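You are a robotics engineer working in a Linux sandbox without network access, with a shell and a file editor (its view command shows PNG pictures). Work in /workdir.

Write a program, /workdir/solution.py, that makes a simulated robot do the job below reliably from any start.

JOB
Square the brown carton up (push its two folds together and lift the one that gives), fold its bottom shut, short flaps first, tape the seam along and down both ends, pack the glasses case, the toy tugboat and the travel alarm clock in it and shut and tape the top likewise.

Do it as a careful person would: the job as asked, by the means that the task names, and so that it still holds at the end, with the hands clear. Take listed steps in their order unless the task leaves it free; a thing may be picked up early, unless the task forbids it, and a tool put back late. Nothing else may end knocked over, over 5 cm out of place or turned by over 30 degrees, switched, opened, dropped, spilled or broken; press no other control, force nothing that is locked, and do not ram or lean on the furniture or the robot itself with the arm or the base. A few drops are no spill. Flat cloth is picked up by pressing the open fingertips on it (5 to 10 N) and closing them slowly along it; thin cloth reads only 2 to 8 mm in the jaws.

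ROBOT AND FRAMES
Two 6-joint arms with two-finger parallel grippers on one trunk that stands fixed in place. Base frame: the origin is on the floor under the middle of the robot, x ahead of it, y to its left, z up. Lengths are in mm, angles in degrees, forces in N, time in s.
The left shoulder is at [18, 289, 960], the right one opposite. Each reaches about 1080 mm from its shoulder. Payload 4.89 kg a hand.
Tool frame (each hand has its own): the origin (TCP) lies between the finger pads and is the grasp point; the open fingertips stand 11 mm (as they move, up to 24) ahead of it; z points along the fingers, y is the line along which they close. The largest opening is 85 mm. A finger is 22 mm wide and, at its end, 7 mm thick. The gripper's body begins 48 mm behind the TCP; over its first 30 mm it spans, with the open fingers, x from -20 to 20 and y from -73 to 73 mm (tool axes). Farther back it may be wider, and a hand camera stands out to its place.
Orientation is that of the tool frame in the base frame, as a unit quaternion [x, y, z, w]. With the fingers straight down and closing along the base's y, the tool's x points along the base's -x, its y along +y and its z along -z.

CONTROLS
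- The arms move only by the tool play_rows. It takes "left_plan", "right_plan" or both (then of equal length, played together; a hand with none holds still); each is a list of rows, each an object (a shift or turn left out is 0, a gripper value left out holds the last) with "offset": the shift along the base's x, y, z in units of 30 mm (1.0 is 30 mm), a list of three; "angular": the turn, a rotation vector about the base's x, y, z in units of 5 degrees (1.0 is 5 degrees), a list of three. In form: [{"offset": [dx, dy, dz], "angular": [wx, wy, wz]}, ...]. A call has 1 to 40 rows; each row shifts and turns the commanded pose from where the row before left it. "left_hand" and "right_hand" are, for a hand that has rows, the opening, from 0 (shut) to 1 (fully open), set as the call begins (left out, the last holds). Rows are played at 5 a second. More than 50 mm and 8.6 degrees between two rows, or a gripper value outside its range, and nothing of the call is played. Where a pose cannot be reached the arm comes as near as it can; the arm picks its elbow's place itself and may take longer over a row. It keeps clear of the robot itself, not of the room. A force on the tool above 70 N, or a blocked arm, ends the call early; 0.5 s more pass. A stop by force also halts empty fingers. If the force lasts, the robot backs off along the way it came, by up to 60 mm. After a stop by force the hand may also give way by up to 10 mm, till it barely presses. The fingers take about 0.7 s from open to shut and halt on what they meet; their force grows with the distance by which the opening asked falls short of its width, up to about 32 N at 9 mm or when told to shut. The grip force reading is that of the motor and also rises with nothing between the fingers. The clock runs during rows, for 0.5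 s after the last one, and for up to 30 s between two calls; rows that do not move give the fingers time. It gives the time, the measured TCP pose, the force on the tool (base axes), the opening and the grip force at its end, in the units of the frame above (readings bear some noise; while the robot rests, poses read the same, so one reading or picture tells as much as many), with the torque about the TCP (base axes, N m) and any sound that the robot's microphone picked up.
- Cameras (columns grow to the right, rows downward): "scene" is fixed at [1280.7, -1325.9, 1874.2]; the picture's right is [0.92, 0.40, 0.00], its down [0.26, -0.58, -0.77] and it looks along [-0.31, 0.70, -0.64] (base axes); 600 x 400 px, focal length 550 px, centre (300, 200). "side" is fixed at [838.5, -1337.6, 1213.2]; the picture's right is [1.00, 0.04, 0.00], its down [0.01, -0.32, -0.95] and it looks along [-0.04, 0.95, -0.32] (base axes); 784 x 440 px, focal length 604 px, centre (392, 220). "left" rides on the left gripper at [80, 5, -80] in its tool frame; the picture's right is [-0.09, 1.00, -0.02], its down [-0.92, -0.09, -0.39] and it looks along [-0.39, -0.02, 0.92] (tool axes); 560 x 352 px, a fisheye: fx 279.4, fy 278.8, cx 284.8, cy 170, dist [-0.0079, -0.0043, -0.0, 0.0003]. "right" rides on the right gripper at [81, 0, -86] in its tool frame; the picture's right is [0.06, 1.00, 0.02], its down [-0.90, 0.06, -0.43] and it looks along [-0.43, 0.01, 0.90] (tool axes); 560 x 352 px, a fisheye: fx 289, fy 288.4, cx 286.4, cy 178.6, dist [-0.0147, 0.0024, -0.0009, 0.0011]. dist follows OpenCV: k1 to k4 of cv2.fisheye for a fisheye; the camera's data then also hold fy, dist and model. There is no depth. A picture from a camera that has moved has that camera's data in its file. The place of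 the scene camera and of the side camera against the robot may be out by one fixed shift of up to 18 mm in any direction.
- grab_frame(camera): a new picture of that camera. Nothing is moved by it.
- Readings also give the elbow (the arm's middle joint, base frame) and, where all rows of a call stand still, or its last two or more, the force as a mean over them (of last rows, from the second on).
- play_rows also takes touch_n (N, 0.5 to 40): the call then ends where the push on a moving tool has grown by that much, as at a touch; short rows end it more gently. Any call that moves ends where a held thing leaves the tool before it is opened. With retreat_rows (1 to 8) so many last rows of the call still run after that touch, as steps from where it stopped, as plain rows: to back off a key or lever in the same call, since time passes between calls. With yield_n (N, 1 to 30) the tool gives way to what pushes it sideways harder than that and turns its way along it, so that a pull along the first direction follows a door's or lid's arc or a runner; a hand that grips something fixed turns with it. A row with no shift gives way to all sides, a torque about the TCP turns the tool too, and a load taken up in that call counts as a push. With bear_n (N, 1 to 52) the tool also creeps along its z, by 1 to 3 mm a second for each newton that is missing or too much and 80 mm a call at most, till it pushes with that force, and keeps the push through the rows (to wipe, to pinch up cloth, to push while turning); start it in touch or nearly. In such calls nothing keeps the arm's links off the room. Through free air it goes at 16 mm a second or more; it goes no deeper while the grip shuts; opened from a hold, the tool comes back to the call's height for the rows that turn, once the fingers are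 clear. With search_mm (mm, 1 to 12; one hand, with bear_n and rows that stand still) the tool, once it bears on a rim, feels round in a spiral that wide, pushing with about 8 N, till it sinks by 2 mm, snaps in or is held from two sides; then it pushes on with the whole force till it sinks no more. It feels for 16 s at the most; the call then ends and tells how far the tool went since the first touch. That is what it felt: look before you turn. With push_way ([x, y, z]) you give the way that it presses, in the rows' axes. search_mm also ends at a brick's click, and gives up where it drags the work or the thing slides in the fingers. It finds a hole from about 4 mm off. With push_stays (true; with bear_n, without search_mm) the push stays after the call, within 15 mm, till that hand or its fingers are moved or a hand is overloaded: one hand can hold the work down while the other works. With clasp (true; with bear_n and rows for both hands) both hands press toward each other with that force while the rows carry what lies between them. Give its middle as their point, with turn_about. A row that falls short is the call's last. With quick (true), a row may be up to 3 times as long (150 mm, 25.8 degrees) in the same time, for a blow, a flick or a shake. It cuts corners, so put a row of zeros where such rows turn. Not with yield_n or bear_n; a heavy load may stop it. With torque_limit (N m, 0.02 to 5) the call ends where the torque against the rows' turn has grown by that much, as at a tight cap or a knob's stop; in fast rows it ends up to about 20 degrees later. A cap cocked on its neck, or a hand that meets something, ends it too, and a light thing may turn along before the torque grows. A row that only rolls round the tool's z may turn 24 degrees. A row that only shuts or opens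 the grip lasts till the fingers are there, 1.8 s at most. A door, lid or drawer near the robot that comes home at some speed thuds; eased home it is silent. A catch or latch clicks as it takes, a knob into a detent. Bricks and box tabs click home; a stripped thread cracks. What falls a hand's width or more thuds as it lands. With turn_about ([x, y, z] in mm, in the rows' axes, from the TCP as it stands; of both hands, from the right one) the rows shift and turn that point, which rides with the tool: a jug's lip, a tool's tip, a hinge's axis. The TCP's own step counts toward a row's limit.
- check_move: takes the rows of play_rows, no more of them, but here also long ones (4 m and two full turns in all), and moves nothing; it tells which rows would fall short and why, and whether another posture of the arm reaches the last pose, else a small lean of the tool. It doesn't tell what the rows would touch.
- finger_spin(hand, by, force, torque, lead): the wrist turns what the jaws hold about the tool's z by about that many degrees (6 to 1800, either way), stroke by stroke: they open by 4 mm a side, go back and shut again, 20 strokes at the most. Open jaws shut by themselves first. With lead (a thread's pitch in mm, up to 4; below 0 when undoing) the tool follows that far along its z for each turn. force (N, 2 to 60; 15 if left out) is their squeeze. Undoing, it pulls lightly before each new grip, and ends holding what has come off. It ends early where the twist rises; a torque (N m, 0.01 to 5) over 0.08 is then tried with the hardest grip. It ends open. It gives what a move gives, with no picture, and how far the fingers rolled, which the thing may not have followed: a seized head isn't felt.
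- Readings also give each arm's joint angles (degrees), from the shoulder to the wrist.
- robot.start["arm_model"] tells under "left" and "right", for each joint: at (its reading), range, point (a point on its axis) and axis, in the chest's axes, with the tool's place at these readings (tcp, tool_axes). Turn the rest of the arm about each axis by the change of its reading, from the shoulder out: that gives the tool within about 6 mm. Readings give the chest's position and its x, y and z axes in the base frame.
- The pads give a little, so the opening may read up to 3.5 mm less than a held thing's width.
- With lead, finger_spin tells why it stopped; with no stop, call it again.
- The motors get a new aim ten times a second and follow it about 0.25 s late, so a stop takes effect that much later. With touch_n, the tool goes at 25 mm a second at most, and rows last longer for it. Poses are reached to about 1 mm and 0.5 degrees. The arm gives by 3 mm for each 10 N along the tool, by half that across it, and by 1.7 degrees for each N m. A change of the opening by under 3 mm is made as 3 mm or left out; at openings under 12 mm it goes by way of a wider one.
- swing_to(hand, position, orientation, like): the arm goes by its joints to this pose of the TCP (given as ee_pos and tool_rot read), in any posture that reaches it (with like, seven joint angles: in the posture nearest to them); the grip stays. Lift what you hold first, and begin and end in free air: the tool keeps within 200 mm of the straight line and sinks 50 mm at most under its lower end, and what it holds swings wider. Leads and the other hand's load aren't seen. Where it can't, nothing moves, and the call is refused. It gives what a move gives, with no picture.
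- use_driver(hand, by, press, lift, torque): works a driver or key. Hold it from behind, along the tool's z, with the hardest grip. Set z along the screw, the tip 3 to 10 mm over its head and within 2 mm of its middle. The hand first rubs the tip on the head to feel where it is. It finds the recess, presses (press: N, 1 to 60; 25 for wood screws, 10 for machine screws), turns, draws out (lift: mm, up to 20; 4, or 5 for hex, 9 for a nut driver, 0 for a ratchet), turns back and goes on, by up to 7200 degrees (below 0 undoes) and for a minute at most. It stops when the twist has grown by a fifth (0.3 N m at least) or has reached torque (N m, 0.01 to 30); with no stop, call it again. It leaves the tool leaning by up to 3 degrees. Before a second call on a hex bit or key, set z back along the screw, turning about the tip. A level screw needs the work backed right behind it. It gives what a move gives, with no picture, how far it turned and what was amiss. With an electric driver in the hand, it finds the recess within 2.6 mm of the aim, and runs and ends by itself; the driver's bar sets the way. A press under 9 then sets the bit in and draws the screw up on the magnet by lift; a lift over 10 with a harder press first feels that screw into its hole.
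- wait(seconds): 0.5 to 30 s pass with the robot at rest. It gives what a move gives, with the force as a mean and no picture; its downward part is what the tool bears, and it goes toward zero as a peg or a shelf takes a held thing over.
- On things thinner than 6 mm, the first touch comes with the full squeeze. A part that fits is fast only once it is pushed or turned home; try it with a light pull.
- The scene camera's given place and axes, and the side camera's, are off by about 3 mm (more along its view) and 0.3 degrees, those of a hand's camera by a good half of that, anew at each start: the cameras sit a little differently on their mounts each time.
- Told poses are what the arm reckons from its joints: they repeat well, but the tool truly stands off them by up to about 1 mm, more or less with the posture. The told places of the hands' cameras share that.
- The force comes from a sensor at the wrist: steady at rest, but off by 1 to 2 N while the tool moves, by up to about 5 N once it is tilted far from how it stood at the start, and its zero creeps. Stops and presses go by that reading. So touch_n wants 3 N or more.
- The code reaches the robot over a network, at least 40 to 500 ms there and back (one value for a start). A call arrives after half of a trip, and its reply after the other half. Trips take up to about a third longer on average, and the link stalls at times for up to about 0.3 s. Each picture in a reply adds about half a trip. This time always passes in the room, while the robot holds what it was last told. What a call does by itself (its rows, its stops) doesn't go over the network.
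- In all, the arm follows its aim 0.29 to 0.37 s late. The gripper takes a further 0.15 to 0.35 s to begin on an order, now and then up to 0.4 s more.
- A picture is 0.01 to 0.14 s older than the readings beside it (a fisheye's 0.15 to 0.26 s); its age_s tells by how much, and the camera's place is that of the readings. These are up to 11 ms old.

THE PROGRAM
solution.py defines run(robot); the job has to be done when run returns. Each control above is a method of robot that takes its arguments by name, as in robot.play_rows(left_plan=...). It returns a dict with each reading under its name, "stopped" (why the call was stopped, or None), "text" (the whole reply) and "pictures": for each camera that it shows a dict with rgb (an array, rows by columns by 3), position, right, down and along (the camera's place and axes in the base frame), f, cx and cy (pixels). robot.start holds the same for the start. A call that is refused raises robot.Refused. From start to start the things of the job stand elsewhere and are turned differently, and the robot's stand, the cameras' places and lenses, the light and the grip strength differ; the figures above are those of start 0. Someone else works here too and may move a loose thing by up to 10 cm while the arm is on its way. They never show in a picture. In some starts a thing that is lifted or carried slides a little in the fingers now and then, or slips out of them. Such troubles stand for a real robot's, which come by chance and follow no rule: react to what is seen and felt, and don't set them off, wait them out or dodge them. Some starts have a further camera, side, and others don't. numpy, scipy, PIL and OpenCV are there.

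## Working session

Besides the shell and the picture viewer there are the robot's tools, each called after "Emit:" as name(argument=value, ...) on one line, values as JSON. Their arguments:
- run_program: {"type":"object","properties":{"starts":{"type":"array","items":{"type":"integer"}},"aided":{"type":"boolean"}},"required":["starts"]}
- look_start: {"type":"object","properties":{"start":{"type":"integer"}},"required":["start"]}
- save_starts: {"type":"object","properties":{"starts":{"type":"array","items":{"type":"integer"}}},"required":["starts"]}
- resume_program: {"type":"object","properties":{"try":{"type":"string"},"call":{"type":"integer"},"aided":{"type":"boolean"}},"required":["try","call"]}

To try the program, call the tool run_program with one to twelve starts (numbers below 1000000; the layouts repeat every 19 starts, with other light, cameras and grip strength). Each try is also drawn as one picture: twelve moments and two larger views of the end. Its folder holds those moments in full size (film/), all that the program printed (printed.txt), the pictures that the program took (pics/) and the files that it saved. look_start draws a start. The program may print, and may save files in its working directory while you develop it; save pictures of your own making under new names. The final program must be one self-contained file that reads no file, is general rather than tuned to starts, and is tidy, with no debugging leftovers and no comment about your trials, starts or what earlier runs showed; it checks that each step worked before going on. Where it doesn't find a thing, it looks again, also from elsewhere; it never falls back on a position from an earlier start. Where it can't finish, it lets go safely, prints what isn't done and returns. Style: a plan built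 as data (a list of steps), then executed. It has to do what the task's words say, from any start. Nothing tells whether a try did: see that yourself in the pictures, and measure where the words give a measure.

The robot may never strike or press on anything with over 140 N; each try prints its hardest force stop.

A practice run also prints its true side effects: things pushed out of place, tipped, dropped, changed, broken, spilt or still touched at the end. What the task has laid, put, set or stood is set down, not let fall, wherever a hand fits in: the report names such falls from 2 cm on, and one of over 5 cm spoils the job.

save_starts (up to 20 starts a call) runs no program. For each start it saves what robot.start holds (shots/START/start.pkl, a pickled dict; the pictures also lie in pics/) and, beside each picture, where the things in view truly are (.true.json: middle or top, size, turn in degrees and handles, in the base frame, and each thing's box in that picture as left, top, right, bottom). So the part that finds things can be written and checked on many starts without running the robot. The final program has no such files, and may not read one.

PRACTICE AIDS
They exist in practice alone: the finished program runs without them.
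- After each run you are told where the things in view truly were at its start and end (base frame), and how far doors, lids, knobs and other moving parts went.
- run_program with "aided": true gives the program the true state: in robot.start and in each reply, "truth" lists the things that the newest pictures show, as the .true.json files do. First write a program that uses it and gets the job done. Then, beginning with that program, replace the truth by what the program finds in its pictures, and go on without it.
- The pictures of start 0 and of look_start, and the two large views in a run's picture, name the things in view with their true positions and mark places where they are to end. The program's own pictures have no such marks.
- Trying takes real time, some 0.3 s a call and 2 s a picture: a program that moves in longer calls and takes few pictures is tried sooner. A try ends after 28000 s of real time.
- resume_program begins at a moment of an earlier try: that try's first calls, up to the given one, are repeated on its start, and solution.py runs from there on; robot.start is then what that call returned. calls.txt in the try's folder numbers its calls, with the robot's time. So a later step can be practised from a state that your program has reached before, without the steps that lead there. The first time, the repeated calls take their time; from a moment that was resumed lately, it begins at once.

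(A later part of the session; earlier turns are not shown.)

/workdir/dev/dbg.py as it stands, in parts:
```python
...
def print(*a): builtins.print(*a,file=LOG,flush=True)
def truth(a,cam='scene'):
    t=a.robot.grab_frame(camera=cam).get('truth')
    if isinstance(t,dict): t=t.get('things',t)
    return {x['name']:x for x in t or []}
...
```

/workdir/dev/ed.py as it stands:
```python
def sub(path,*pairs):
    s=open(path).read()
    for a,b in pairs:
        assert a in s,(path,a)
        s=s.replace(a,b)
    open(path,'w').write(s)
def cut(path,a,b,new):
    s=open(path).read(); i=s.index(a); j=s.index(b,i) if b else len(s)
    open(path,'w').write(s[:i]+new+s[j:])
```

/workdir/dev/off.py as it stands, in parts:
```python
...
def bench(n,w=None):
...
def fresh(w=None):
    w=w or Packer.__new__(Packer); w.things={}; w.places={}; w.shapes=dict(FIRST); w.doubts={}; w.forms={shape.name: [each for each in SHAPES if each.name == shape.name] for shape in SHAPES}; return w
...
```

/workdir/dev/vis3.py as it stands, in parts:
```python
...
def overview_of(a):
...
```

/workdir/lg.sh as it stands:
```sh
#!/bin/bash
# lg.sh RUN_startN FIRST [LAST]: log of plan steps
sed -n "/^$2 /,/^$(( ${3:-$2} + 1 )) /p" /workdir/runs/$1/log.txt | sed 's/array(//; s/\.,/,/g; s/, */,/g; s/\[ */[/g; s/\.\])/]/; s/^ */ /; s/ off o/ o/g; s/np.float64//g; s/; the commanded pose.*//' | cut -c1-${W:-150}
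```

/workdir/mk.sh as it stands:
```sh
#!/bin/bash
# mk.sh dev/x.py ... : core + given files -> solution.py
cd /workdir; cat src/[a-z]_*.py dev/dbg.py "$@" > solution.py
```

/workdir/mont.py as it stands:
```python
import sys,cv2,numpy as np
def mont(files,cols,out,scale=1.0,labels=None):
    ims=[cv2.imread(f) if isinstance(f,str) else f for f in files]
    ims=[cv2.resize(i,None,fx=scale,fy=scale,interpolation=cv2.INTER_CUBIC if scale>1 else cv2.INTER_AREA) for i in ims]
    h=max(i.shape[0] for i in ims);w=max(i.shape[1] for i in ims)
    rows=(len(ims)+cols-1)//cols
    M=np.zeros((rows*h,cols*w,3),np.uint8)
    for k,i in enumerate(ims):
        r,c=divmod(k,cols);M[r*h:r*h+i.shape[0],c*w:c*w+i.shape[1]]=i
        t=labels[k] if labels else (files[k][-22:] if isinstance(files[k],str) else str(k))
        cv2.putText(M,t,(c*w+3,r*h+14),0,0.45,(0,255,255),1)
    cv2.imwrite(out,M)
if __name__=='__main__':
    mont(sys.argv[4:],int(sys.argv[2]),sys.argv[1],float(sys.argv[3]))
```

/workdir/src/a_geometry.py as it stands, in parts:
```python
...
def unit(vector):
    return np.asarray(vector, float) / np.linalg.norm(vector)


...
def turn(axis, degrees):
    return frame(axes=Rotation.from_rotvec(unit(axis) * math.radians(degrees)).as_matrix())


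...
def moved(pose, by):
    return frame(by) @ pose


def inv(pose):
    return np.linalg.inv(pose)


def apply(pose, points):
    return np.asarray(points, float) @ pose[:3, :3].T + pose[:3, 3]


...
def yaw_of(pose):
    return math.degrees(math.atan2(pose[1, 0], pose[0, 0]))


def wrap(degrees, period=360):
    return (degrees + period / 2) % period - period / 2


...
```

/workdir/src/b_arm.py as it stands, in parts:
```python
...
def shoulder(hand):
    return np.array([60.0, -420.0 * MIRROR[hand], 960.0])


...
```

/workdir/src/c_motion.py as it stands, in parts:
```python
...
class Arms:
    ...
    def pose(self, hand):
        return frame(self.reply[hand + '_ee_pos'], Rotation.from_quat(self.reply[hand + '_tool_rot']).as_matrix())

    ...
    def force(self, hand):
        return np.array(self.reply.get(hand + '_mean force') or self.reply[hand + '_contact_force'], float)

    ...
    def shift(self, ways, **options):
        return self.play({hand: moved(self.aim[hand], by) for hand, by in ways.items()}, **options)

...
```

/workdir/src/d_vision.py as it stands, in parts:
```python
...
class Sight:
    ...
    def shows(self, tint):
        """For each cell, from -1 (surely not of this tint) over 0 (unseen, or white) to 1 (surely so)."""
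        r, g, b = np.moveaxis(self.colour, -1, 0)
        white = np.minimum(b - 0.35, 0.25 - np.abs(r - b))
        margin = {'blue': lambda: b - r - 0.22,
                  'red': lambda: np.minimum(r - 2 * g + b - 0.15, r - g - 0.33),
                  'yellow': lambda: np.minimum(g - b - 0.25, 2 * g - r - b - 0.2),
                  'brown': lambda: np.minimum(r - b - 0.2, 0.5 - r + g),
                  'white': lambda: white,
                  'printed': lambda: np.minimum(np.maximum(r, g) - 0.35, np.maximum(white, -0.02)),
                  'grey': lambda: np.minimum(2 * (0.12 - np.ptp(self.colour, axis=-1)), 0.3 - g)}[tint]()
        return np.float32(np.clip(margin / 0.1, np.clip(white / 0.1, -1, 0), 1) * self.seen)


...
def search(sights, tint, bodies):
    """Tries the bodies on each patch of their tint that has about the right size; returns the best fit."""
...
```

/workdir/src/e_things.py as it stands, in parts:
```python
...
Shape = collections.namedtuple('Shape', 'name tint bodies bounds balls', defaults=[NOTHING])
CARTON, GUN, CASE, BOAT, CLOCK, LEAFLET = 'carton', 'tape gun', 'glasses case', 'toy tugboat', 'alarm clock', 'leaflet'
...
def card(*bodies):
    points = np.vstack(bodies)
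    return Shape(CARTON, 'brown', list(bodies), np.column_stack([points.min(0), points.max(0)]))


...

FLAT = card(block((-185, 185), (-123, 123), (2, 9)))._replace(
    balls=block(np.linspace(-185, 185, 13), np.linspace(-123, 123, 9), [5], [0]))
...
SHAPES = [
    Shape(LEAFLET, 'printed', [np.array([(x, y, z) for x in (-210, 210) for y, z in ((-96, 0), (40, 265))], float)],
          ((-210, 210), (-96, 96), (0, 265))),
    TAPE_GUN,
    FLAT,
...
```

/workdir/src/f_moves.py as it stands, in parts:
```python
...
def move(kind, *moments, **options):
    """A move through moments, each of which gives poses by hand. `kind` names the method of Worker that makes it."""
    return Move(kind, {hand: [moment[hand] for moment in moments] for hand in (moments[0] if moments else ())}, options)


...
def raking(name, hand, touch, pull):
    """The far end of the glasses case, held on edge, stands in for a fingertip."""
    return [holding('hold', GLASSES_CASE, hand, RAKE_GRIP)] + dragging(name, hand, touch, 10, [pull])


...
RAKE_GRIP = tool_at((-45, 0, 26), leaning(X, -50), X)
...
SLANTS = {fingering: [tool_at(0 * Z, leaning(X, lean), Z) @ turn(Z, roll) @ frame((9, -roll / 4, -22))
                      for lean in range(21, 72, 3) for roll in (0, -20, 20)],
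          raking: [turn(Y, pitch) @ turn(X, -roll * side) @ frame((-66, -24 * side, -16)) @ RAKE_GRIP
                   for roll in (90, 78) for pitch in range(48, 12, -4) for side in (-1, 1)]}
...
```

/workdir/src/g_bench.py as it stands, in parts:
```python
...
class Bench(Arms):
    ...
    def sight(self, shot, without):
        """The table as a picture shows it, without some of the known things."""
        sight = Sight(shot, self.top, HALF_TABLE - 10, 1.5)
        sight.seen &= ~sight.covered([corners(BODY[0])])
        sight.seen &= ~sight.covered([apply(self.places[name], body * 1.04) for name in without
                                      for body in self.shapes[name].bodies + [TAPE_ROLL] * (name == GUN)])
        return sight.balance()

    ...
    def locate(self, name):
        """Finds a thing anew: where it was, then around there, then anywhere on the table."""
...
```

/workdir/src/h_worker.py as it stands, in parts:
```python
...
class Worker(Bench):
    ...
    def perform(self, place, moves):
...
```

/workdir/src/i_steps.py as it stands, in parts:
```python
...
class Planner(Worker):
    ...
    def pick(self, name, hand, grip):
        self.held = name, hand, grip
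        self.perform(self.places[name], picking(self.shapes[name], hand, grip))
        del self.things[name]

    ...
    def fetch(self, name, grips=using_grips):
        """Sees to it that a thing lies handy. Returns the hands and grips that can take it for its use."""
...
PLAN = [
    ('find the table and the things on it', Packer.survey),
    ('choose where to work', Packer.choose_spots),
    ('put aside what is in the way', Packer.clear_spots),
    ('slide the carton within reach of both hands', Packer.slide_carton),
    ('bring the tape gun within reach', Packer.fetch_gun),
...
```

```bash
cd /workdir; W=110 ./lg.sh 052_start7 4 | head -60; W=110 ./lg.sh 052_start11 3 4 | grep -v verify | head -60
```

```text
 3 slide the carton within reach of both hands t195.0
 locate carton (773,175) 168  0.97/34920
 feel l F[-2.3,-0.7,8.0] off[0.0,0.0,4.9] o86  t216
 glide l F[3.3,0.8,7.6] o86  t224
 glide l F[0.4,-1.1,-0.2] o85  t226
 locate carton (597,143) 35  0.98/35694
 feel l F[-1.7,1.8,7.4] off[0.0,0.0,5.6] o86  t257
 glide l F[2.5,-1.7,7.2] o86  t261
 glide l F[-0.0,-0.7,-0.3] o85  t263
 locate carton (584,122) 45  0.97/35395
 feel l F[1.8,0.3,7.0] off[0.0,0.0,5.6] o86  t295
 glide l F[3.2,-1.8,6.8] o86  t300
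 glide l F[0.2,-0.5,-0.0] o85  t302
 locate carton (584,120) 49  0.98/35181
 4 bring the tape gun within reach t314.3
 locate gun (1184,260) 103 err -3 2 -1 0.99/4058
 draw tape gun fingering left by (-130,-6) to 1007
 feel l F[1.2,4.5,18.2] off[0.0,0.0,-10.8] o0  t343
 glide l F[-0.4,-0.0,-0.9] o0  t347
 glide l F[0.3,-0.7,-1.1] o0  t350
 locate gun (1199,259) 83 err -4 0 -0 0.91/3741
 locate gun (1200,258) 83 err -3 2 -0 1.00/3991
 draw tape gun raking left by (-130,-7) to 1025
 locate case (424,391) 150 err -0 1 -0 0.97/2883 0.44/2059
 take l F[-0.8,-0.2,0.4] o52 g44 | r F[0.8,-3.2,1.0] o85 g0  t380
 glide l F[-1.5,-0.2,-1.2] o52  t382
 feel l F[1.1,0.1,9.4] off[0.0,0.0,0.1] o52  t404
 glide l F[0.3,-0.3,0.0] o52  t408
 glide l F[0.3,0.3,-0.3] o52  t411
 land l F[0.1,-0.3,1.4] o52  t428
 glide l F[0.6,-0.8,1.1] o74  t432
 locate gun (1204,258) 83 err -4 1 -1 1.00/3929
 locate gun (1205,257) 83 err -4 2 -1 1.00/3994
 draw tape gun raking left by (-130,-7) to 1030
 locate case (425,393) 151 err -1 2 -1 0.98/2882 0.43/2053
 take l F[-0.7,-0.0,1.4] o52 g43 | r F[1.0,-2.9,1.4] o85 g0  t463
 glide l F[-0.4,-0.2,-0.3] o52  t465
 feel l F[1.5,1.5,8.8] off[0.0,0.0,-0.3] o52  t487
 glide l F[0.4,-0.4,0.4] o52  t492
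 glide l F[0.3,-0.5,0.3] o52  t494
 land l F[-0.2,-0.4,1.4] o52  t511
 glide l F[0.6,-0.8,1.2] o74  t516
 locate gun (1210,257) 82 err -4 0 -0 1.00/3920
 locate gun (1212,257) 82 err -4 2 -0 1.00/3984
 draw tape gun raking left by (-130,-5) to 1035
 locate case (425,394) 151 err -2 1 0 0.98/2875 0.43/2049
 take l F[0.7,-0.1,0.3] o52 g43 | r F[1.1,-2.8,1.6] o85 g0  t546
 glide l F[0.3,0.6,-1.1] o52  t548
 feel l F[0.3,1.0,9.5] off[0.0,0.0,0.0] o52  t570
 glide l F[0.2,0.0,0.7] o52  t574
 glide l F[-0.2,0.0,0.4] o52  t577
 land l F[1.0,1.4,1.5] o52  t594
 glide l F[0.2,0.2,1.1] o74  t598
 locate gun (1215,257) 82 err -5 -0 -0 1.00/3914
 locate gun (1216,256) 82 err -5 2 -0 1.00/3995
 draw tape gun raking left by (-130,-5) to 1040
 locate case (427,394) 150 err -0 1 1 0.97/2892 0.41/2071
 take l F[0.6,-0.1,-0.5] o52 g43 | r F[0.9,-2.8,0.9] o85 g0  t629
 glide l F[0.2,-0.3,-0.6] o52  t631
 feel l F[0.3,1.6,8.8] off[0.0,0.0,1.4] o52  t649
```

```bash
cd /workdir; ls runs/052_start11/pics/*.png | sed 's/.*\///' | tr '\n' ' ' | cut -c1-1200; W=120 ./lg.sh 052_start7 2 | grep -v "verify\|glide\|take" | tail -12
```

```text
000_left.png 000_right.png 000_scene.png 000_side.png 005_left.png 006_right.png 008_left.png 009_right.png 025_left.png 029_left.png 031_left.png 045_left.png 047_left.png 053_right.png 055_right.png 068_right.png 073_left.png 077_left.png 079_left.png 092_left.png 095_left.png 098_left.png 111_right.png 116_left.png 126_right.png 131_left.png 140_right.png 143_left.png 147_left.png 161_left.png 163_left.png 166_left.png 169_left.png 171_left.png 177_left.png 195_left.png 198_left.png 200_left.png 203_left.png 205_left.png 211_left.png 229_left.png 231_left.png 234_left.png 237_left.png 239_left.png 244_left.png 263_left.png 265_left.png 267_left.png 270_left.png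 273_left.png 278_left.png 294_left.png 296_left.png 298_left.png 302_left.png 304_left.png 310_left.png 330_left.png 332_left.png 337_right.png 341_left.png 343_left.png 349_left.png 366_left.png 368_left.png 372_right.png 376_left.png 378_left.png 384_left.png 403_left.png 405_left.png 409_right.png 413_left.png 415_left.png 421_left.png 442_left.png 444_left.png 448_right.png 453_left.png 455_left.png 461_left.png 476_scene.png 477_scene.png 480_right.png 482_left.png 484_left.png 
 locate clock (674,-99) 147 err -0 1 -1 1.00/855 0.59/424
 park alarm clock right [998. -80. 716.] -165 0.66
 land r F[-0.5,0.1,2.2] o56  t189
 locate clock (1253,-159) -162 err 216 -157 -3 1.00/879 0.71/1851
 TROUBLE no camera gets the view that is needed t202
 TRUTH ltf=0.0 ftf=0.0 lw=2.0 btf=0.0 rtf=-0.0 bw=178.0 lbf=0.0 fbf=0.0 rw=2.0 bbf=0.0 box [817.0,-283.0,795.0] -50.0 ca
 locate carton (900,-315) 130  1.00/35145
 TROUBLE no camera gets the view that is needed t220
 TRUTH bbf=0.0 bw=178.0 fbf=0.0 lbf=0.0 lw=2.0 rbf=-0.0 rw=2.0 btf=0.0 ftf=0.0 ltf=0.0 rtf=-0.0 box [817.0,-283.0,795.0]
 locate carton (899,-315) 130  1.00/35175
 TROUBLE no camera gets the view that is needed t238
 TRUTH bbf=0.0 bw=178.0 fbf=0.0 lbf=0.0 lw=2.0 rbf=-0.0 rw=2.0 btf=0.0 ftf=0.0 ltf=0.0 rtf=-0.0 box [817.0,-283.0,795.0]
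```

```bash
cd /workdir && ls runs/052_start7/pics/*.png | sed 's/.*\///' | tr '\n' ' '; python3 mont.py /tmp/a.png 2 1.2 runs/052_start11/pics/147_left.png runs/052_start11/pics/177_left.png $(ls runs/052_start7/pics/*t.png | tail -3 | head -1)  runs/052_start11/pics/163_left.png
```

```text
000_left.png 000_right.png 000_scene.png 000_side.png 005_left.png 006_right.png 008_left.png 009_right.png 027_left.png 031_left.png 034_left.png 048_left.png 050_left.png 055_left.png 058_left.png 070_left.png 073_left.png 079_right.png 082_right.png 095_right.png 096_scene.png 097_scene.png 101_right.png 102_scene.png 103_scene.png 107_right.png 108_scene.png 109_scene.png 
```

View /tmp/a.png

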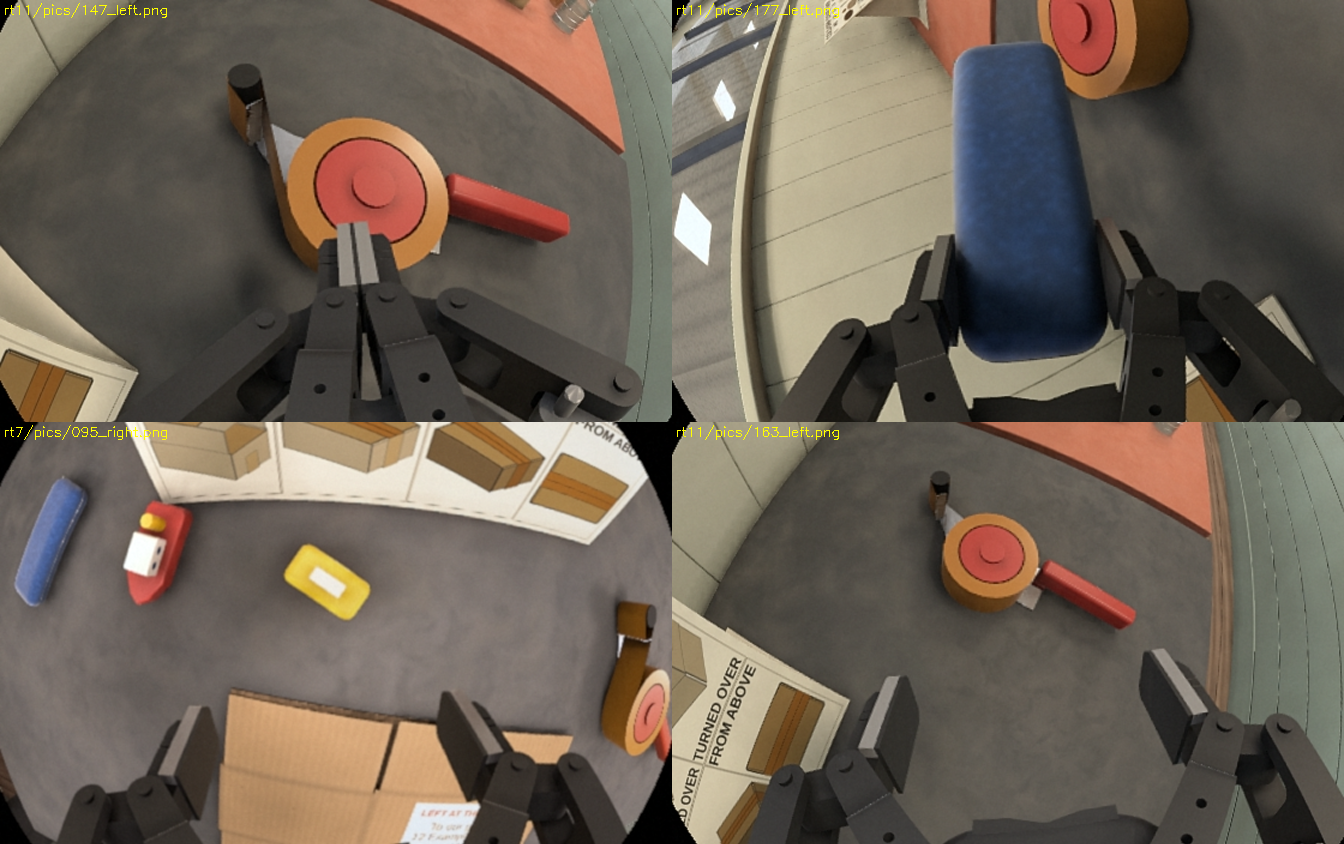

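```bash
cd /workdir && ./lg.sh 052_start7 0; I=l python3 dev/vis3.py 052_start7
```

```text
 0 find the table and the things on it t1.1
 find leaflet (1099,-57) 142  0.40/18731
 find gun (1203,-452) 100  0.62/4090
 find carton (890,-311) -50  0.85/116652
 find case (605,6) -157 err -4 -2 1 0.70/10412 0.50/8476
 find tugboat (795,-38) -136 err -9 1 -1 0.68/1228 0.48/669
 find clock (671,-100) 149 err -3 -1 -3 0.92/4122 0.59/2888
 find leaflet (1105,-53) 143  0.33/17380
 find gun (1219,-456) 100  0.70/4815
 find carton (898,-315) 130  0.80/122283
 find case (605,6) -157 err -4 -2 1 0.80/11620 0.88/11697
 find tugboat (801,-35) -137 err -3 0 -0 0.81/1993 0.57/1201
 find clock (673,-101) 150 err -1 -1 -4 0.88/4429 0.65/2004
 1 choose where to work t41.0
052_start7 dz+14 | T 0,2 0 leaf 0.33 55/3 . . . . .
```

View /tmp/a.png

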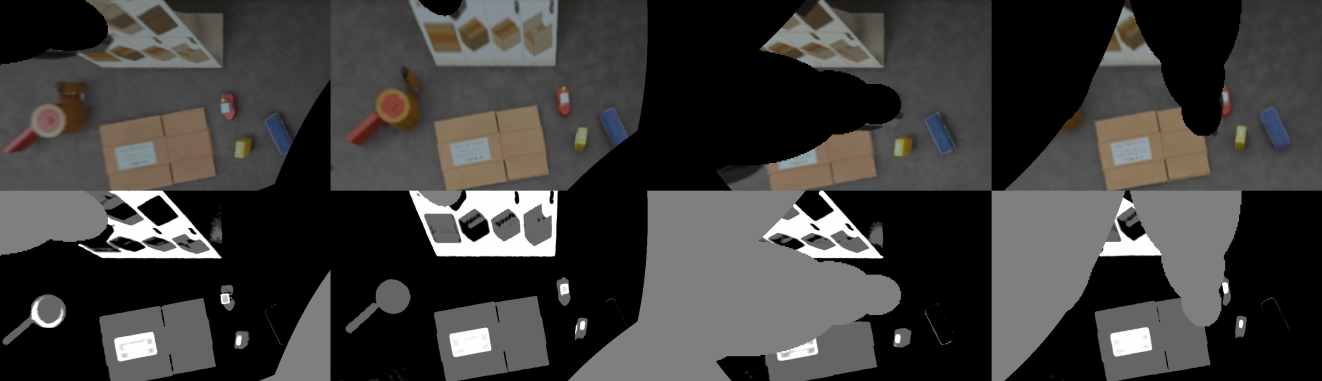

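```bash
cd /workdir && echo "$(cat tmp/sets.txt) 052_start7" > tmp/sets.txt; cat > /tmp/e.py <<'E'
exec(open('/workdir/dev/ed.py').read())
sub('src/d_vision.py',
("np.minimum(np.maximum(r, g) - 0.35, np.maximum(white, -0.02)),","cv2.morphologyEx(cv2.medianBlur(white * self.seen, 3), cv2.MORPH_CLOSE, np.ones((81, 81))),"))
E
python3 /tmp/e.py; cat tmp/sets.txt | OMP_NUM_THREADS=1 xargs -n20 -P2 timeout 550 python3 dev/vis3.py | grep -v "\. \. \. \. \. \.$"
```

```text
050_start3 dz+7 | T -0,2 0 leaf 0.56 5/-2 . . . . .
050_start4 dz+16 | T 10,-2 0 leaf 0.49 6/-1 . . . . .
104 dz+3 | T -0,0 0 leaf 0.54 2/-4 . . . . .
105 dz+5 | T -6,-0 0 leaf 0.60 3/-1 . . . . .
050_start10 dz+4 | T 5,2 0 leaf 0.51 8/-3 . . . . .
049_start1 dz+1 | T -0,-5 0 leaf 0.53 8/-1 gun 0.61 5/3 . . . .
046_start2 dz+5 | T -5,0 0 leaf 0.38 8/-5 . . . . .
046_start9 dz+23 | T -4,-2 -0 leaf 0.58 4/-3 . . . . .
040_start0 dz+7 | T 5,0 0 leaf 0.57 5/0 . . . . .
051_start3 dz+7 | T -0,2 0 leaf 0.61 5/-1 . . . . .
95 dz+8 | T 0,0 0 leaf 0.54 10/-0 . . . . .
051_start16 dz+22 | T 1,-1 -0 leaf 0.52 4/-3 . . . . .
99 dz+15 | T 5,-2 0 leaf 0.49 5/-1 . . case 0.62 1/-0 . .
```

```bash
cd /workdir && I=l python3 dev/vis3.py 046_start2; cp /tmp/a.png /tmp/b.png; I=l python3 dev/vis3.py 050_start4; python3 mont.py /tmp/c.png 1 1 /tmp/b.png /tmp/a.png
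```

```text
046_start2 dz+5 | T -5,0 0 leaf 0.38 8/-5 . . . . .
050_start4 dz+16 | T 10,-2 0 leaf 0.49 6/-1 . . . . .
```

View /tmp/c.png

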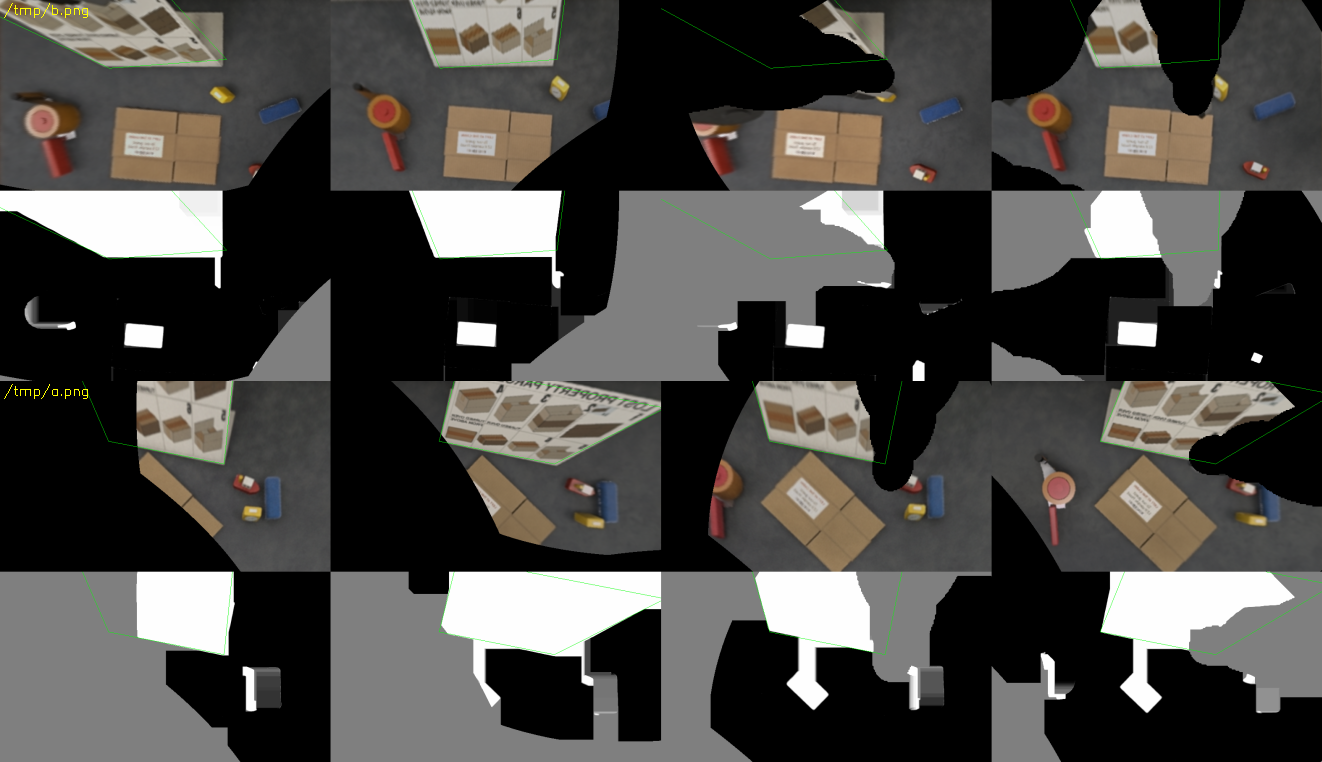

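```bash
cd /workdir && cat > /tmp/t.py <<'E'
exec(open('/workdir/dev/vis3.py').read().split('for a in sys.argv')[0])
def panel(*pts): return np.array([(x,y,z) for x in (-210,210) for y,z in pts],float)
MODELS={'f40':[panel((-96,0),(40,265))],'t40':[panel((-96,0),(40,265),(96,0))],'t24':[panel((-96,0),(24,265),(96,0))],'t0':[panel((-96,0),(0,265),(96,0))],'two24':[panel((96,0),(24,265)),panel((-96,0),(24,265))]}
for a in sys.argv[1:]:
    n,shots,z=overview_of(a); TRUE=bench(n); w=fresh(); w.table=z; w.top=moved(TRUE.top,(z-TRUE.table)*Z); S=[w.sight(s,[]) for s in shots]
    for s in S: v=s.shows('printed'); s.shows=lambda t,v=v:v
    T=TRUE.places[LEAFLET]; line=a.ljust(12)
    for k,B in MODELS.items():
        f=search(S,'printed',B); d=apply(inv(T),f.pose[:3,3]); line+=' | %s %.2f %3.0f,%3.0f %3.0f'%(k,f.quality,d[0],d[1],wrap(yaw_of(f.pose)-yaw_of(T),360))
    print(line,flush=True)
E
echo 046_start2 050_start4 052_start7 104 050_start10 049_start1 95 051_start11 110 108 050_start12 050_start18 | OMP_NUM_THREADS=1 xargs -n6 -P2 timeout 550 python3 /tmp/t.py
```

```text
95           | f40 0.52  -8,  0  -0 | t40 0.89  -2, -1   1 | t24 0.88  -3, -0   1 | t0 0.79  -3,  1   1 | two24 0.56  -9, -0   1
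046_start2   | f40 0.38  -6,  6  -5 | t40 0.85   2, -2  -1 | t24 0.79   3, -1  -0 | t0 0.51   1,  3  -1 | two24 0.41  -7,  0  -2
051_start11  | f40 0.94   0,  1   0 | t40 0.85   5,  1   1 | t24 0.72   2,  2   2 | t0 0.58  -0,  1   2 | two24 0.83  -3,  1   1
050_start4   | f40 0.49   3,  4  -1 | t40 0.60   1,  4  -1 | t24 0.45   2, 10  -2 | t0 0.27   3, 26  -3 | two24 0.39   6,  9  -2
110          | f40 0.78  -4, -4  -0 | t40 0.53   8, -8   4 | t24 0.50   7, -8   5 | t0 0.47   0, -8   5 | two24 0.71  -5, -2   1
052_start7   | f40 0.83   3,  4   1 | t40 0.35  15,  1   5 | t24 0.40  11,  2   4 | t0 0.54   7,  4   2 | two24 0.74   3,  5   1
108          | f40 0.80   3, -1   1 | t40 0.90   1, -0   1 | t24 0.82   1,  1   0 | t0 0.40   2,  9   1 | two24 0.71   4,  1   0
104          | f40 0.55   0, -2  -4 | t40 0.73   4, -9   0 | t24 0.79   4, -6  -0 | t0 0.61   5, -1  -2 | two24 0.57   0, -4  -2
050_start12  | f40 0.89  -2,  5   0 | t40 0.72   3,  3   2 | t24 0.64   2,  6   2 | t0 0.42  -0, 13  -1 | two24 0.68  -3,  7   0
050_start10  | f40 0.52   5,  7  -3 | t40 0.71  11, -1   2 | t24 0.77  10,  2   1 | t0 0.71   8,  3   1 | two24 0.50   5,  7  -2
050_start18  | f40 0.78   3,  1  -2 | t40 0.58   7, -3  -0 | t24 0.59   7, -2   0 | t0 0.60   7,  4   0 | two24 0.69   3,  1  -2
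049_start1   | f40 0.54  -7,  4  -1 | t40 0.80   1,  0   1 | t24 0.69   1,  1   2 | t0 0.62   0,  3   2 | two24 0.50  -7,  3  -0
```

```bash
cd /workdir && cat > /tmp/e.py <<'E'
exec(open('/workdir/dev/ed.py').read())
sub('src/e_things.py',
('''    Shape(LEAFLET, 'printed', [np.array([(x, y, z) for x in (-210, 210) for y, z in ((-96, 0), (40, 265))], float)],
          ((-210, 210), (-96, 96), (0, 265))),
''','''    tent((-96, 0), (40, 265)),
    tent((-96, 0), (40, 265), (96, 0)),
'''),
('''FLAT = card(''','''def tent(*profile):
    """The standing leaflet; as the light falls, its front shows alone or together with its prop."""
    body = np.array([(x, y, z) for x in (-210, 210) for y, z in profile], float)
    return Shape(LEAFLET, 'printed', [body], ((-210, 210), (-96, 96), (0, 265)))


FLAT = card('''))
E
python3 /tmp/e.py; cat tmp/sets.txt | OMP_NUM_THREADS=1 xargs -n20 -P2 timeout 570 python3 dev/vis3.py | grep -v "\. \. \. \. \. \.$"; grep -n "" runs/052_start11/calls.txt | awk '$2>310 && $2<352' | cut -d: -f2 | tr '\n' ';'; cat res.py
```

```text
050_start4 dz+16 | T 10,-2 0 leaf* 0.60 5/-1 . . . . .
105 dz+5 | T -6,-0 0 leaf 0.60 3/-1 . . . . .
049_start1 dz+1 | T -0,-5 0 . gun 0.61 5/3 . . . .
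046_start9 dz+23 | T -4,-2 -0 leaf* 0.60 9/1 . . . . .
051_start16 dz+22 | T 1,-1 -0 leaf* 0.88 11/-0 . . . . .
99 dz+15 | T 5,-2 0 leaf* 0.57 3/-2 . . case 0.62 1/-0 . .
110 314.3 s play_rows;111 314.4 s grab_frame;112 323.4 s play_rows;113 324.4 s play_rows;114 324.4 s grab_frame;115 327.3 s play_rows;116 328.6 s wait;117 328.6 s grab_frame;118 331.3 s play_rows;119 333.1 s play_rows;120 334.8 s play_rows;121 336.3 s play_rows;122 338.1 s play_rows;123 339.6 s play_rows;124 341.1 s play_rows;125 342.7 s play_rows;126 347.4 s play_rows;127 349.5 s play_rows;"""res.py RUN STEP [LAST]: builds solution.py that resumes RUN at plan step STEP; prints the call to resume from"""
import sys,glob,re,base64,os
run=sorted(glob.glob('/workdir/runs/%s*'%sys.argv[1]))[0]; i=int(sys.argv[2]); last=int((sys.argv[3:] or [99])[0])
t=float(re.findall(r'^%d .* t([\d.]+)$'%i,open(run+('/log.txt' if os.path.exists(run+'/log.txt') else '/printed.txt')).read(),re.M)[0])
call=max(int(l.split()[0]) for l in open(run+'/calls.txt') if float(l.split()[1])<=t+0.06)
open('/workdir/dev/r2.py','w').write("def run(robot): dev_run(robot,%d,%d,%r)\n"%(i,last,base64.b64encode(open(run+'/state%02d.pkl'%i,'rb').read())))
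os.system('/workdir/mk.sh %s dev/r2.py'%os.environ.get('X','')); print(os.path.basename(run),call)
```

```bash
cd /workdir; cat > dev/x1.py <<'E'
def gun_truth(w,hand):
    t=truth(w,hand).get('red tape gun'); return (t.get('centre'),t['yaw'],t.get('tilt')) if t else None
def experiment(w):
    hand='left'; place=w.locate(GUN); home=unit(apply(inv(place), shoulder(hand)) * (1, 1, 0))
    _, grip = w.fetch(CASE, lambda _: [(hand, turn(Z, yaw) @ RAKE_GRIP) for yaw in (0, 180)])[0]
    w.pick(CASE, hand, grip)
    slants = np.concatenate([np.array([turn(Z, yaw) for yaw in range(0, 360, 3)]) @ slant for slant in SLANTS[raking][:18]])
    touches=moved(slants,(38,10,56)-32*home)
    room = w.room(place @ touches, [move('fly', {hand: np.eye(4)}, opening=0)], [GUN]); touch=touches[np.argmax(room>8)]
    print('room',room.max(),'case axis',(place@touch@inv(RAKE_GRIP))[:3,0])
    w.perform(place,raking(GUN,hand,touch,np.eye(4))[:2]+[move('feel', {hand: moved(touch, 8 * Z)}, {hand: moved(touch, -2 * Z)}, force=7, stiffness=3)])
    H=place[:3,:3]@home
    for k in range(14):
        w.shift({hand:6*H},rest=3); F=w.force(hand)-w.zero[hand]; print(k,'Fh %.1f Fz %.1f'%(F@H,F[2]),gun_truth(w,hand) if k%2 else '')
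    w.shift({hand:50*Z})
PLAN[4]=('x',experiment)
E
X=dev/x1.py python3 res.py 052_start11 4 4
```

```text
052_start11 110
```

Emit:
resume_program(try="052_start11", call=110, aided=true)

```text
start 11: the program ran to its end; ended at 722 s after 166 calls; force stops 0; side effects: none; picture: runs/053_start11/film.png
truly, at the start (base frame, mm): brown carton middle [698.0, 188.0, 721.0], turned -12.0 degrees; glasses case middle [437.0, -26.0, 735.0], turned -9.0 degrees; brown carton inside top [689.0, 147.0, 798.0], turned -12.0 degrees; toy tugboat middle [475.0, 148.0, 741.0], turned 106.0 degrees; travel alarm clock middle [593.0, -22.0, 746.0], turned 133.0 degrees; brown carton left top flap middle [681.0, 276.0, 728.0], turned to 0.0 degrees (shut 90.0, open 0.0); brown carton left wall middle [664.0, 195.0, 728.0], turned to 2.0 degrees (shut 90.0, open 0.0); brown carton front top flap middle [716.0, 272.0, 721.0], turned to 0.0 degrees (shut 90.0, open 0.0); brown carton left bottom flap middle [647.0, 114.0, 728.0], turned to 0.0 degrees (shut 90.0, open 0.0); brown carton front bottom flap middle [680.0, 103.0, 721.0], turned to 0.0 degrees (shut 90.0, open 0.0); leaflet middle [785.0, 484.0, 852.0], turned -3.0 degrees; brown carton back top flap middle [863.0, 241.0, 730.0], turned to 0.0 degrees (shut 90.0, open 0.0); brown carton back wall middle [845.0, 157.0, 730.0], turned to 178.0 degrees (shut 90.0, open 0.0); brown carton back bottom flap middle [827.0, 72.0, 730.0], turned to 0.0 degrees (shut 90.0, open 0.0); brown carton right top flap middle [896.0, 230.0, 724.0], turned to -0.0 degrees (shut 90.0, open 0.0)
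truly, at the end (base frame, mm): brown carton middle [532.0, 62.0, 721.0], turned 48.0 degrees; glasses case middle [424.0, 390.0, 735.0], turned -30.0 degrees; brown carton inside top [564.0, 34.0, 798.0], turned 48.0 degrees; toy tugboat middle [302.0, 477.0, 741.0], turned 106.0 degrees; travel alarm clock middle [450.0, 511.0, 746.0], turned -150.0 degrees
truly, parts that move: brown carton left top flap turns from 90 (shut) to 0 (open) degrees: 0 at the start, 0 to 0 on the way, 0 at the end; brown carton left wall turns from 90 (shut) to 0 (open) degrees: 2 at the start, 2 to 2 on the way, 2 at the end; brown carton front top flap turns from 90 (shut) to 0 (open) degrees: 0 at the start, 0 to 0 on the way, 0 at the end; brown carton left bottom flap turns from 90 (shut) to 0 (open) degrees: 0 at the start, 0 to 0 on the way, 0 at the end; brown carton front bottom flap turns from 90 (shut) to 0 (open) degrees: 0 at the start, 0 to 0 on the way, 0 at the end; brown carton back top flap turns from 90 (shut) to 0 (open) degrees: 0 at the start, 0 to 0 on the way, 0 at the end; brown carton back wall turns from 90 (shut) to 0 (open) degrees: 178 at the start, 178 to 178 on the way, 178 at the end; brown carton back bottom flap turns from 90 (shut) to 0 (open) degrees: 0 at the start, 0 to 0 on the way, 0 at the end
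T 4 the tape gun is not to be seen as it should be
T 4 the carton is not to be seen as it should be
T 4 the carton is not to be seen as it should be
T 4 the carton is not to be seen as it should be
GAVE UP
```

```bash
cd /workdir && cat runs/053*/log.txt | cut -c1-120
```

```text
4 x t315.4
  locate gun  0.00/0
  locate gun  0.00/0
  find leaflet (785,487) -2  0.93/82482
  find gun (887,729) -22  0.00/0
  find carton (1181,258) 104 err -69 653 34 0.83/9192
  find case (584,120) -132  0.93/83532 1.00/2882
  find tugboat (430,384) 152 err 156 -22 44 0.65/2404 0.49/2943
  find clock (450,511) 118 err 0 -0 2 0.34/2009 0.99/1343
  locate gun  0.00/0
  locate gun  0.00/0
  find leaflet (785,487) -2  0.94/83192
  find gun (887,729) -22  0.00/0
  find carton (1181,258) 104 err -69 653 34 0.81/8820
  find case (584,119) 48  0.93/83177 1.00/2866
  find tugboat (427,386) 154 err 153 -27 42 0.66/2404 0.49/2856
  find clock (451,511) 121 err 1 1 -1 0.32/1980 0.99/1344
  locate gun  0.00/0
  locate gun  0.00/0
  find leaflet (785,487) -3  0.92/82588
  find gun (887,729) -22  0.00/0
  find carton (1182,259) 104 err -69 654 34 0.86/10131
  find case (585,119) 49  0.93/82904 1.00/2870
  find tugboat (428,385) 151 err 154 -19 45 0.66/2409 0.51/3344
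  find clock (450,511) 121 err -0 -0 -1 0.36/2245 1.00/1341
TROUBLE the tape gun is not to be seen as it should be t414
  TRUTH  box [564.0, 34.0, 798.0] 48.0 case [424.0, 390.0, 735.0] -30.0; tugboat [302.0, 477.0, 741.0] 106.0; clock [450
  locate carton  0.00/0
  locate carton  0.00/0
  find leaflet (785,487) -2  0.95/82933
  find gun (887,729) -22  0.00/0
  find carton (1181,258) 104 err -69 653 34 0.86/10058
  find case (584,119) -132  0.94/83279 1.00/2862
  find tugboat (428,384) 152 err 155 -23 44 0.65/2392 0.51/3222
  find clock (450,512) 117 err -1 0 3 0.35/2272 0.97/1341
  locate carton  0.00/0
  locate carton  0.00/0
  find leaflet (785,486) -2  0.94/83279
  find gun (887,729) -22  0.00/0
  find carton (1181,258) 104 err -69 653 34 0.81/8867
  find case (584,118) 48  0.93/83592 1.00/2888
  find tugboat (427,385) 154 err 153 -27 42 0.65/2414 0.49/2906
  find clock (450,511) 119 err 0 -0 1 0.32/2079 1.00/1340
  locate carton  0.00/0
  locate carton  0.00/0
  find leaflet (785,487) -2  0.94/81948
  find gun (887,729) -22  0.00/0
  find carton (1181,258) 104 err -70 653 34 0.87/10238
  find case (584,119) 48  0.93/83160 0.99/2888
  find tugboat (428,385) 152 err 155 -21 44 0.66/2424 0.49/3315
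  find clock (451,511) 122 err 1 1 -2 0.35/2232 1.00/1338
TROUBLE the carton is not to be seen as it should be t514
  TRUTH  box [564.0, 34.0, 798.0] 48.0 case [424.0, 390.0, 735.0] -30.0; tugboat [302.0, 477.0, 741.0] 106.0; clock [450
  locate carton  0.00/0
  locate carton  0.00/0
  find leaflet (785,487) -2  0.95/82323
  find gun (887,729) -22  0.00/0
  find carton (1182,258) 104 err -70 653 34 0.85/9678
  find case (584,118) -132  0.93/83491 1.00/2891
  find tugboat (427,385) 152 err 153 -22 44 0.66/2427 0.50/3085
  find clock (451,512) 119 err -0 1 1 0.34/2212 0.99/1337
  locate carton  0.00/0
  locate carton  0.00/0
  find leaflet (785,486) -2  0.95/81685
  find gun (887,729) -22  0.00/0
  find carton (1181,258) 104 err -68 653 34 0.84/9591
  find case (584,118) -132  0.94/83300 1.00/2916
  find tugboat (428,384) 152 err 155 -22 44 0.64/2425 0.49/3087
  find clock (449,511) 120 err -0 -1 0 0.34/2083 0.99/1341
  locate carton  0.00/0
  locate carton  0.00/0
  find leaflet (785,487) -2  0.94/81849
  find gun (888,729) -22  0.00/0
  find carton (1181,258) 104 err -72 653 34 0.86/9988
  find case (584,118) -132  0.92/83048 0.99/2910
  find tugboat (428,384) 152 err 155 -22 44 0.65/2423 0.52/3209
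  find clock (450,511) 120 err 1 0 0 0.36/2352 1.00/1342
TROUBLE the carton is not to be seen as it should be t614
  TRUTH  box [564.0, 34.0, 798.0] 48.0 case [424.0, 390.0, 735.0] -30.0; tugboat [302.0, 477.0, 741.0] 106.0; clock [450
  locate carton  0.00/0
  locate carton  0.00/0
  find leaflet (785,486) -2  0.94/82934
  find gun (887,729) -22  0.00/0
  find carton (1181,258) 104 err -67 653 34 0.83/8872
  find case (584,118) 48  0.93/82988 1.00/2898
  find tugboat (428,385) 152 err 154 -21 44 0.65/2423 0.50/2821
  find clock (450,511) 120 err 0 0 -0 0.34/2174 1.00/1343
  locate carton  0.00/0
  locate carton  0.00/0
  find leaflet (785,487) -2  0.96/82120
  find gun (887,729) -22  0.00/0
  find carton (1181,258) 104 err -69 653 34 0.84/9278
  find case (584,119) 48  0.93/83199 0.99/2900
  find tugboat (427,385) 152 err 153 -22 44 0.67/2452 0.50/2932
  find clock (451,511) 121 err 1 1 -1 0.34/2189 1.00/1339
  locate carton  0.00/0
  locate carton  0.00/0
  find leaflet (785,487) -2  0.95/81596
  find gun (887,729) -22  0.00/0
  find carton (1182,258) 104 err -69 653 34 0.85/9734
  find case (584,119) -132  0.94/83178 0.99/2886
  find tugboat (428,385) 152 err 154 -22 44 0.67/2424 0.49/3115
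  find clock (450,511) 118 err -1 -0 2 0.33/2203 0.99/1342
TROUBLE the carton is not to be seen as it should be t715
  TRUTH  box [564.0, 34.0, 798.0] 48.0 case [424.0, 390.0, 735.0] -30.0; tugboat [302.0, 477.0, 741.0] 106.0; clock [450
```

```bash
cd /workdir && echo "KNOWN.pop(1)" >> dev/x1.py; X=dev/x1.py python3 res.py 052_start11 4 4
```

```text
052_start11 110
```

Emit:
resume_program(try="052_start11", call=110, aided=true)

```text
start 11: the program ran to its end; ended at 603 s after 103 calls; force stops 0; side effects: none; picture: runs/054_start11/film.png
truly, at the start (base frame, mm): brown carton middle [698.0, 188.0, 721.0], turned -12.0 degrees; glasses case middle [437.0, -26.0, 735.0], turned -9.0 degrees; brown carton inside top [689.0, 147.0, 798.0], turned -12.0 degrees; toy tugboat middle [475.0, 148.0, 741.0], turned 106.0 degrees; travel alarm clock middle [593.0, -22.0, 746.0], turned 133.0 degrees; brown carton left top flap middle [681.0, 276.0, 728.0], turned to 0.0 degrees (shut 90.0, open 0.0); brown carton left wall middle [664.0, 195.0, 728.0], turned to 2.0 degrees (shut 90.0, open 0.0); brown carton front top flap middle [716.0, 272.0, 721.0], turned to 0.0 degrees (shut 90.0, open 0.0); brown carton left bottom flap middle [647.0, 114.0, 728.0], turned to 0.0 degrees (shut 90.0, open 0.0); brown carton front bottom flap middle [680.0, 103.0, 721.0], turned to 0.0 degrees (shut 90.0, open 0.0); leaflet middle [785.0, 484.0, 852.0], turned -3.0 degrees; brown carton back top flap middle [863.0, 241.0, 730.0], turned to 0.0 degrees (shut 90.0, open 0.0); brown carton back wall middle [845.0, 157.0, 730.0], turned to 178.0 degrees (shut 90.0, open 0.0); brown carton back bottom flap middle [827.0, 72.0, 730.0], turned to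 0.0 degrees (shut 90.0, open 0.0); brown carton right top flap middle [896.0, 230.0, 724.0], turned to -0.0 degrees (shut 90.0, open 0.0)
truly, at the end (base frame, mm): brown carton middle [532.0, 62.0, 721.0], turned 48.0 degrees; glasses case middle [425.0, 394.0, 735.0], turned -29.0 degrees; brown carton inside top [564.0, 34.0, 798.0], turned 48.0 degrees; toy tugboat middle [302.0, 477.0, 741.0], turned 106.0 degrees; travel alarm clock middle [450.0, 511.0, 746.0], turned -150.0 degrees
truly, parts that move: brown carton left top flap turns from 90 (shut) to 0 (open) degrees: 0 at the start, 0 to 0 on the way, 0 at the end; brown carton left wall turns from 90 (shut) to 0 (open) degrees: 2 at the start, 2 to 2 on the way, 2 at the end; brown carton front top flap turns from 90 (shut) to 0 (open) degrees: 0 at the start, 0 to 0 on the way, 0 at the end; brown carton left bottom flap turns from 90 (shut) to 0 (open) degrees: 0 at the start, 0 to 0 on the way, 0 at the end; brown carton front bottom flap turns from 90 (shut) to 0 (open) degrees: 0 at the start, 0 to 0 on the way, 0 at the end; brown carton back top flap turns from 90 (shut) to 0 (open) degrees: 0 at the start, 0 to 0 on the way, 0 at the end; brown carton back wall turns from 90 (shut) to 0 (open) degrees: 178 at the start, 178 to 178 on the way, 178 at the end; brown carton back bottom flap turns from 90 (shut) to 0 (open) degrees: 0 at the start, 0 to 0 on the way, 0 at the end
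T 4 the left hand cannot reach [1241.  228.  925.]
T 4 the left hand cannot reach [1242.  228.  925.]
T 4 the left hand cannot reach [1242.  228.  925.]
T 4 the left hand cannot reach [1242.  228.  925.]
GAVE UP
```

```bash
cd /workdir && cat runs/054*/log.txt | cut -c1-120 | head -30
```

```text
4 x t315.4
  locate gun (1184,261) 103 err -4 2 -1 0.99/4064
  locate case (424,391) 150 err -0 1 -0 1.00/3069 0.43/2139
  verify glasses case -0.45
  verify glasses case -0.31
    take l F[-0.5,0.0,0.1] off o52 g44 | r F[1.1,-1.4,0.0] off o85 g0  t363
    glide l F[0.4,0.1,0.2] off o52  t365
room -0.07792587099641501 case axis [-0.14757924  0.65265315 -0.74314483]
TROUBLE the left hand cannot reach [1241.  228.  925.] t365
  TRUTH btf=0.0 rtf=-0.0 ftf=0.0 bw=178.0 ltf=0.0 lw=2.0 rbf=-0.0 bbf=0.0 fbf=0.0 lbf=0.0 box [564.0, 34.0, 798.0] 48.0 
    land l F[-0.3,-0.0,2.3] off o52  t375
    glide l F[-0.8,0.4,1.0] off o74  t380
  locate carton (584,119) 49  0.98/35243
  locate gun (1184,261) 103 err -4 3 -1 0.99/4037
  locate case (425,393) 150 err 0 1 -0 1.00/3077 0.41/2139
  verify glasses case -0.50
  verify glasses case -0.42
    take l F[-0.1,0.1,1.0] off o52 g43 | r F[1.4,-1.6,-0.3] off o85 g0  t436
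    glide l F[-0.2,0.0,-1.1] off o52  t438
room -0.08480825293331495 case axis [-0.1495631   0.65220139 -0.74314483]
TROUBLE the left hand cannot reach [1242.  228.  925.] t438
  TRUTH btf=0.0 rtf=-0.0 ftf=0.0 bw=178.0 ltf=0.0 lw=2.0 rbf=-0.0 bbf=0.0 fbf=0.0 lbf=0.0 box [564.0, 34.0, 798.0] 48.0 
    land l F[0.1,1.0,1.4] off o52  t448
    glide l F[0.3,0.5,1.6] off o74  t452
  locate carton (584,120) 49  0.97/35304
  locate gun (1184,261) 103 err -4 3 -1 0.99/4040
  locate case (424,395) 151 err -1 1 -1 0.99/3046 0.42/2119
  verify glasses case -0.49
  verify glasses case -0.30
    take l F[-0.7,-0.3,0.4] off o52 g44 | r F[0.6,-1.7,0.4] off o85 g0  t509
```

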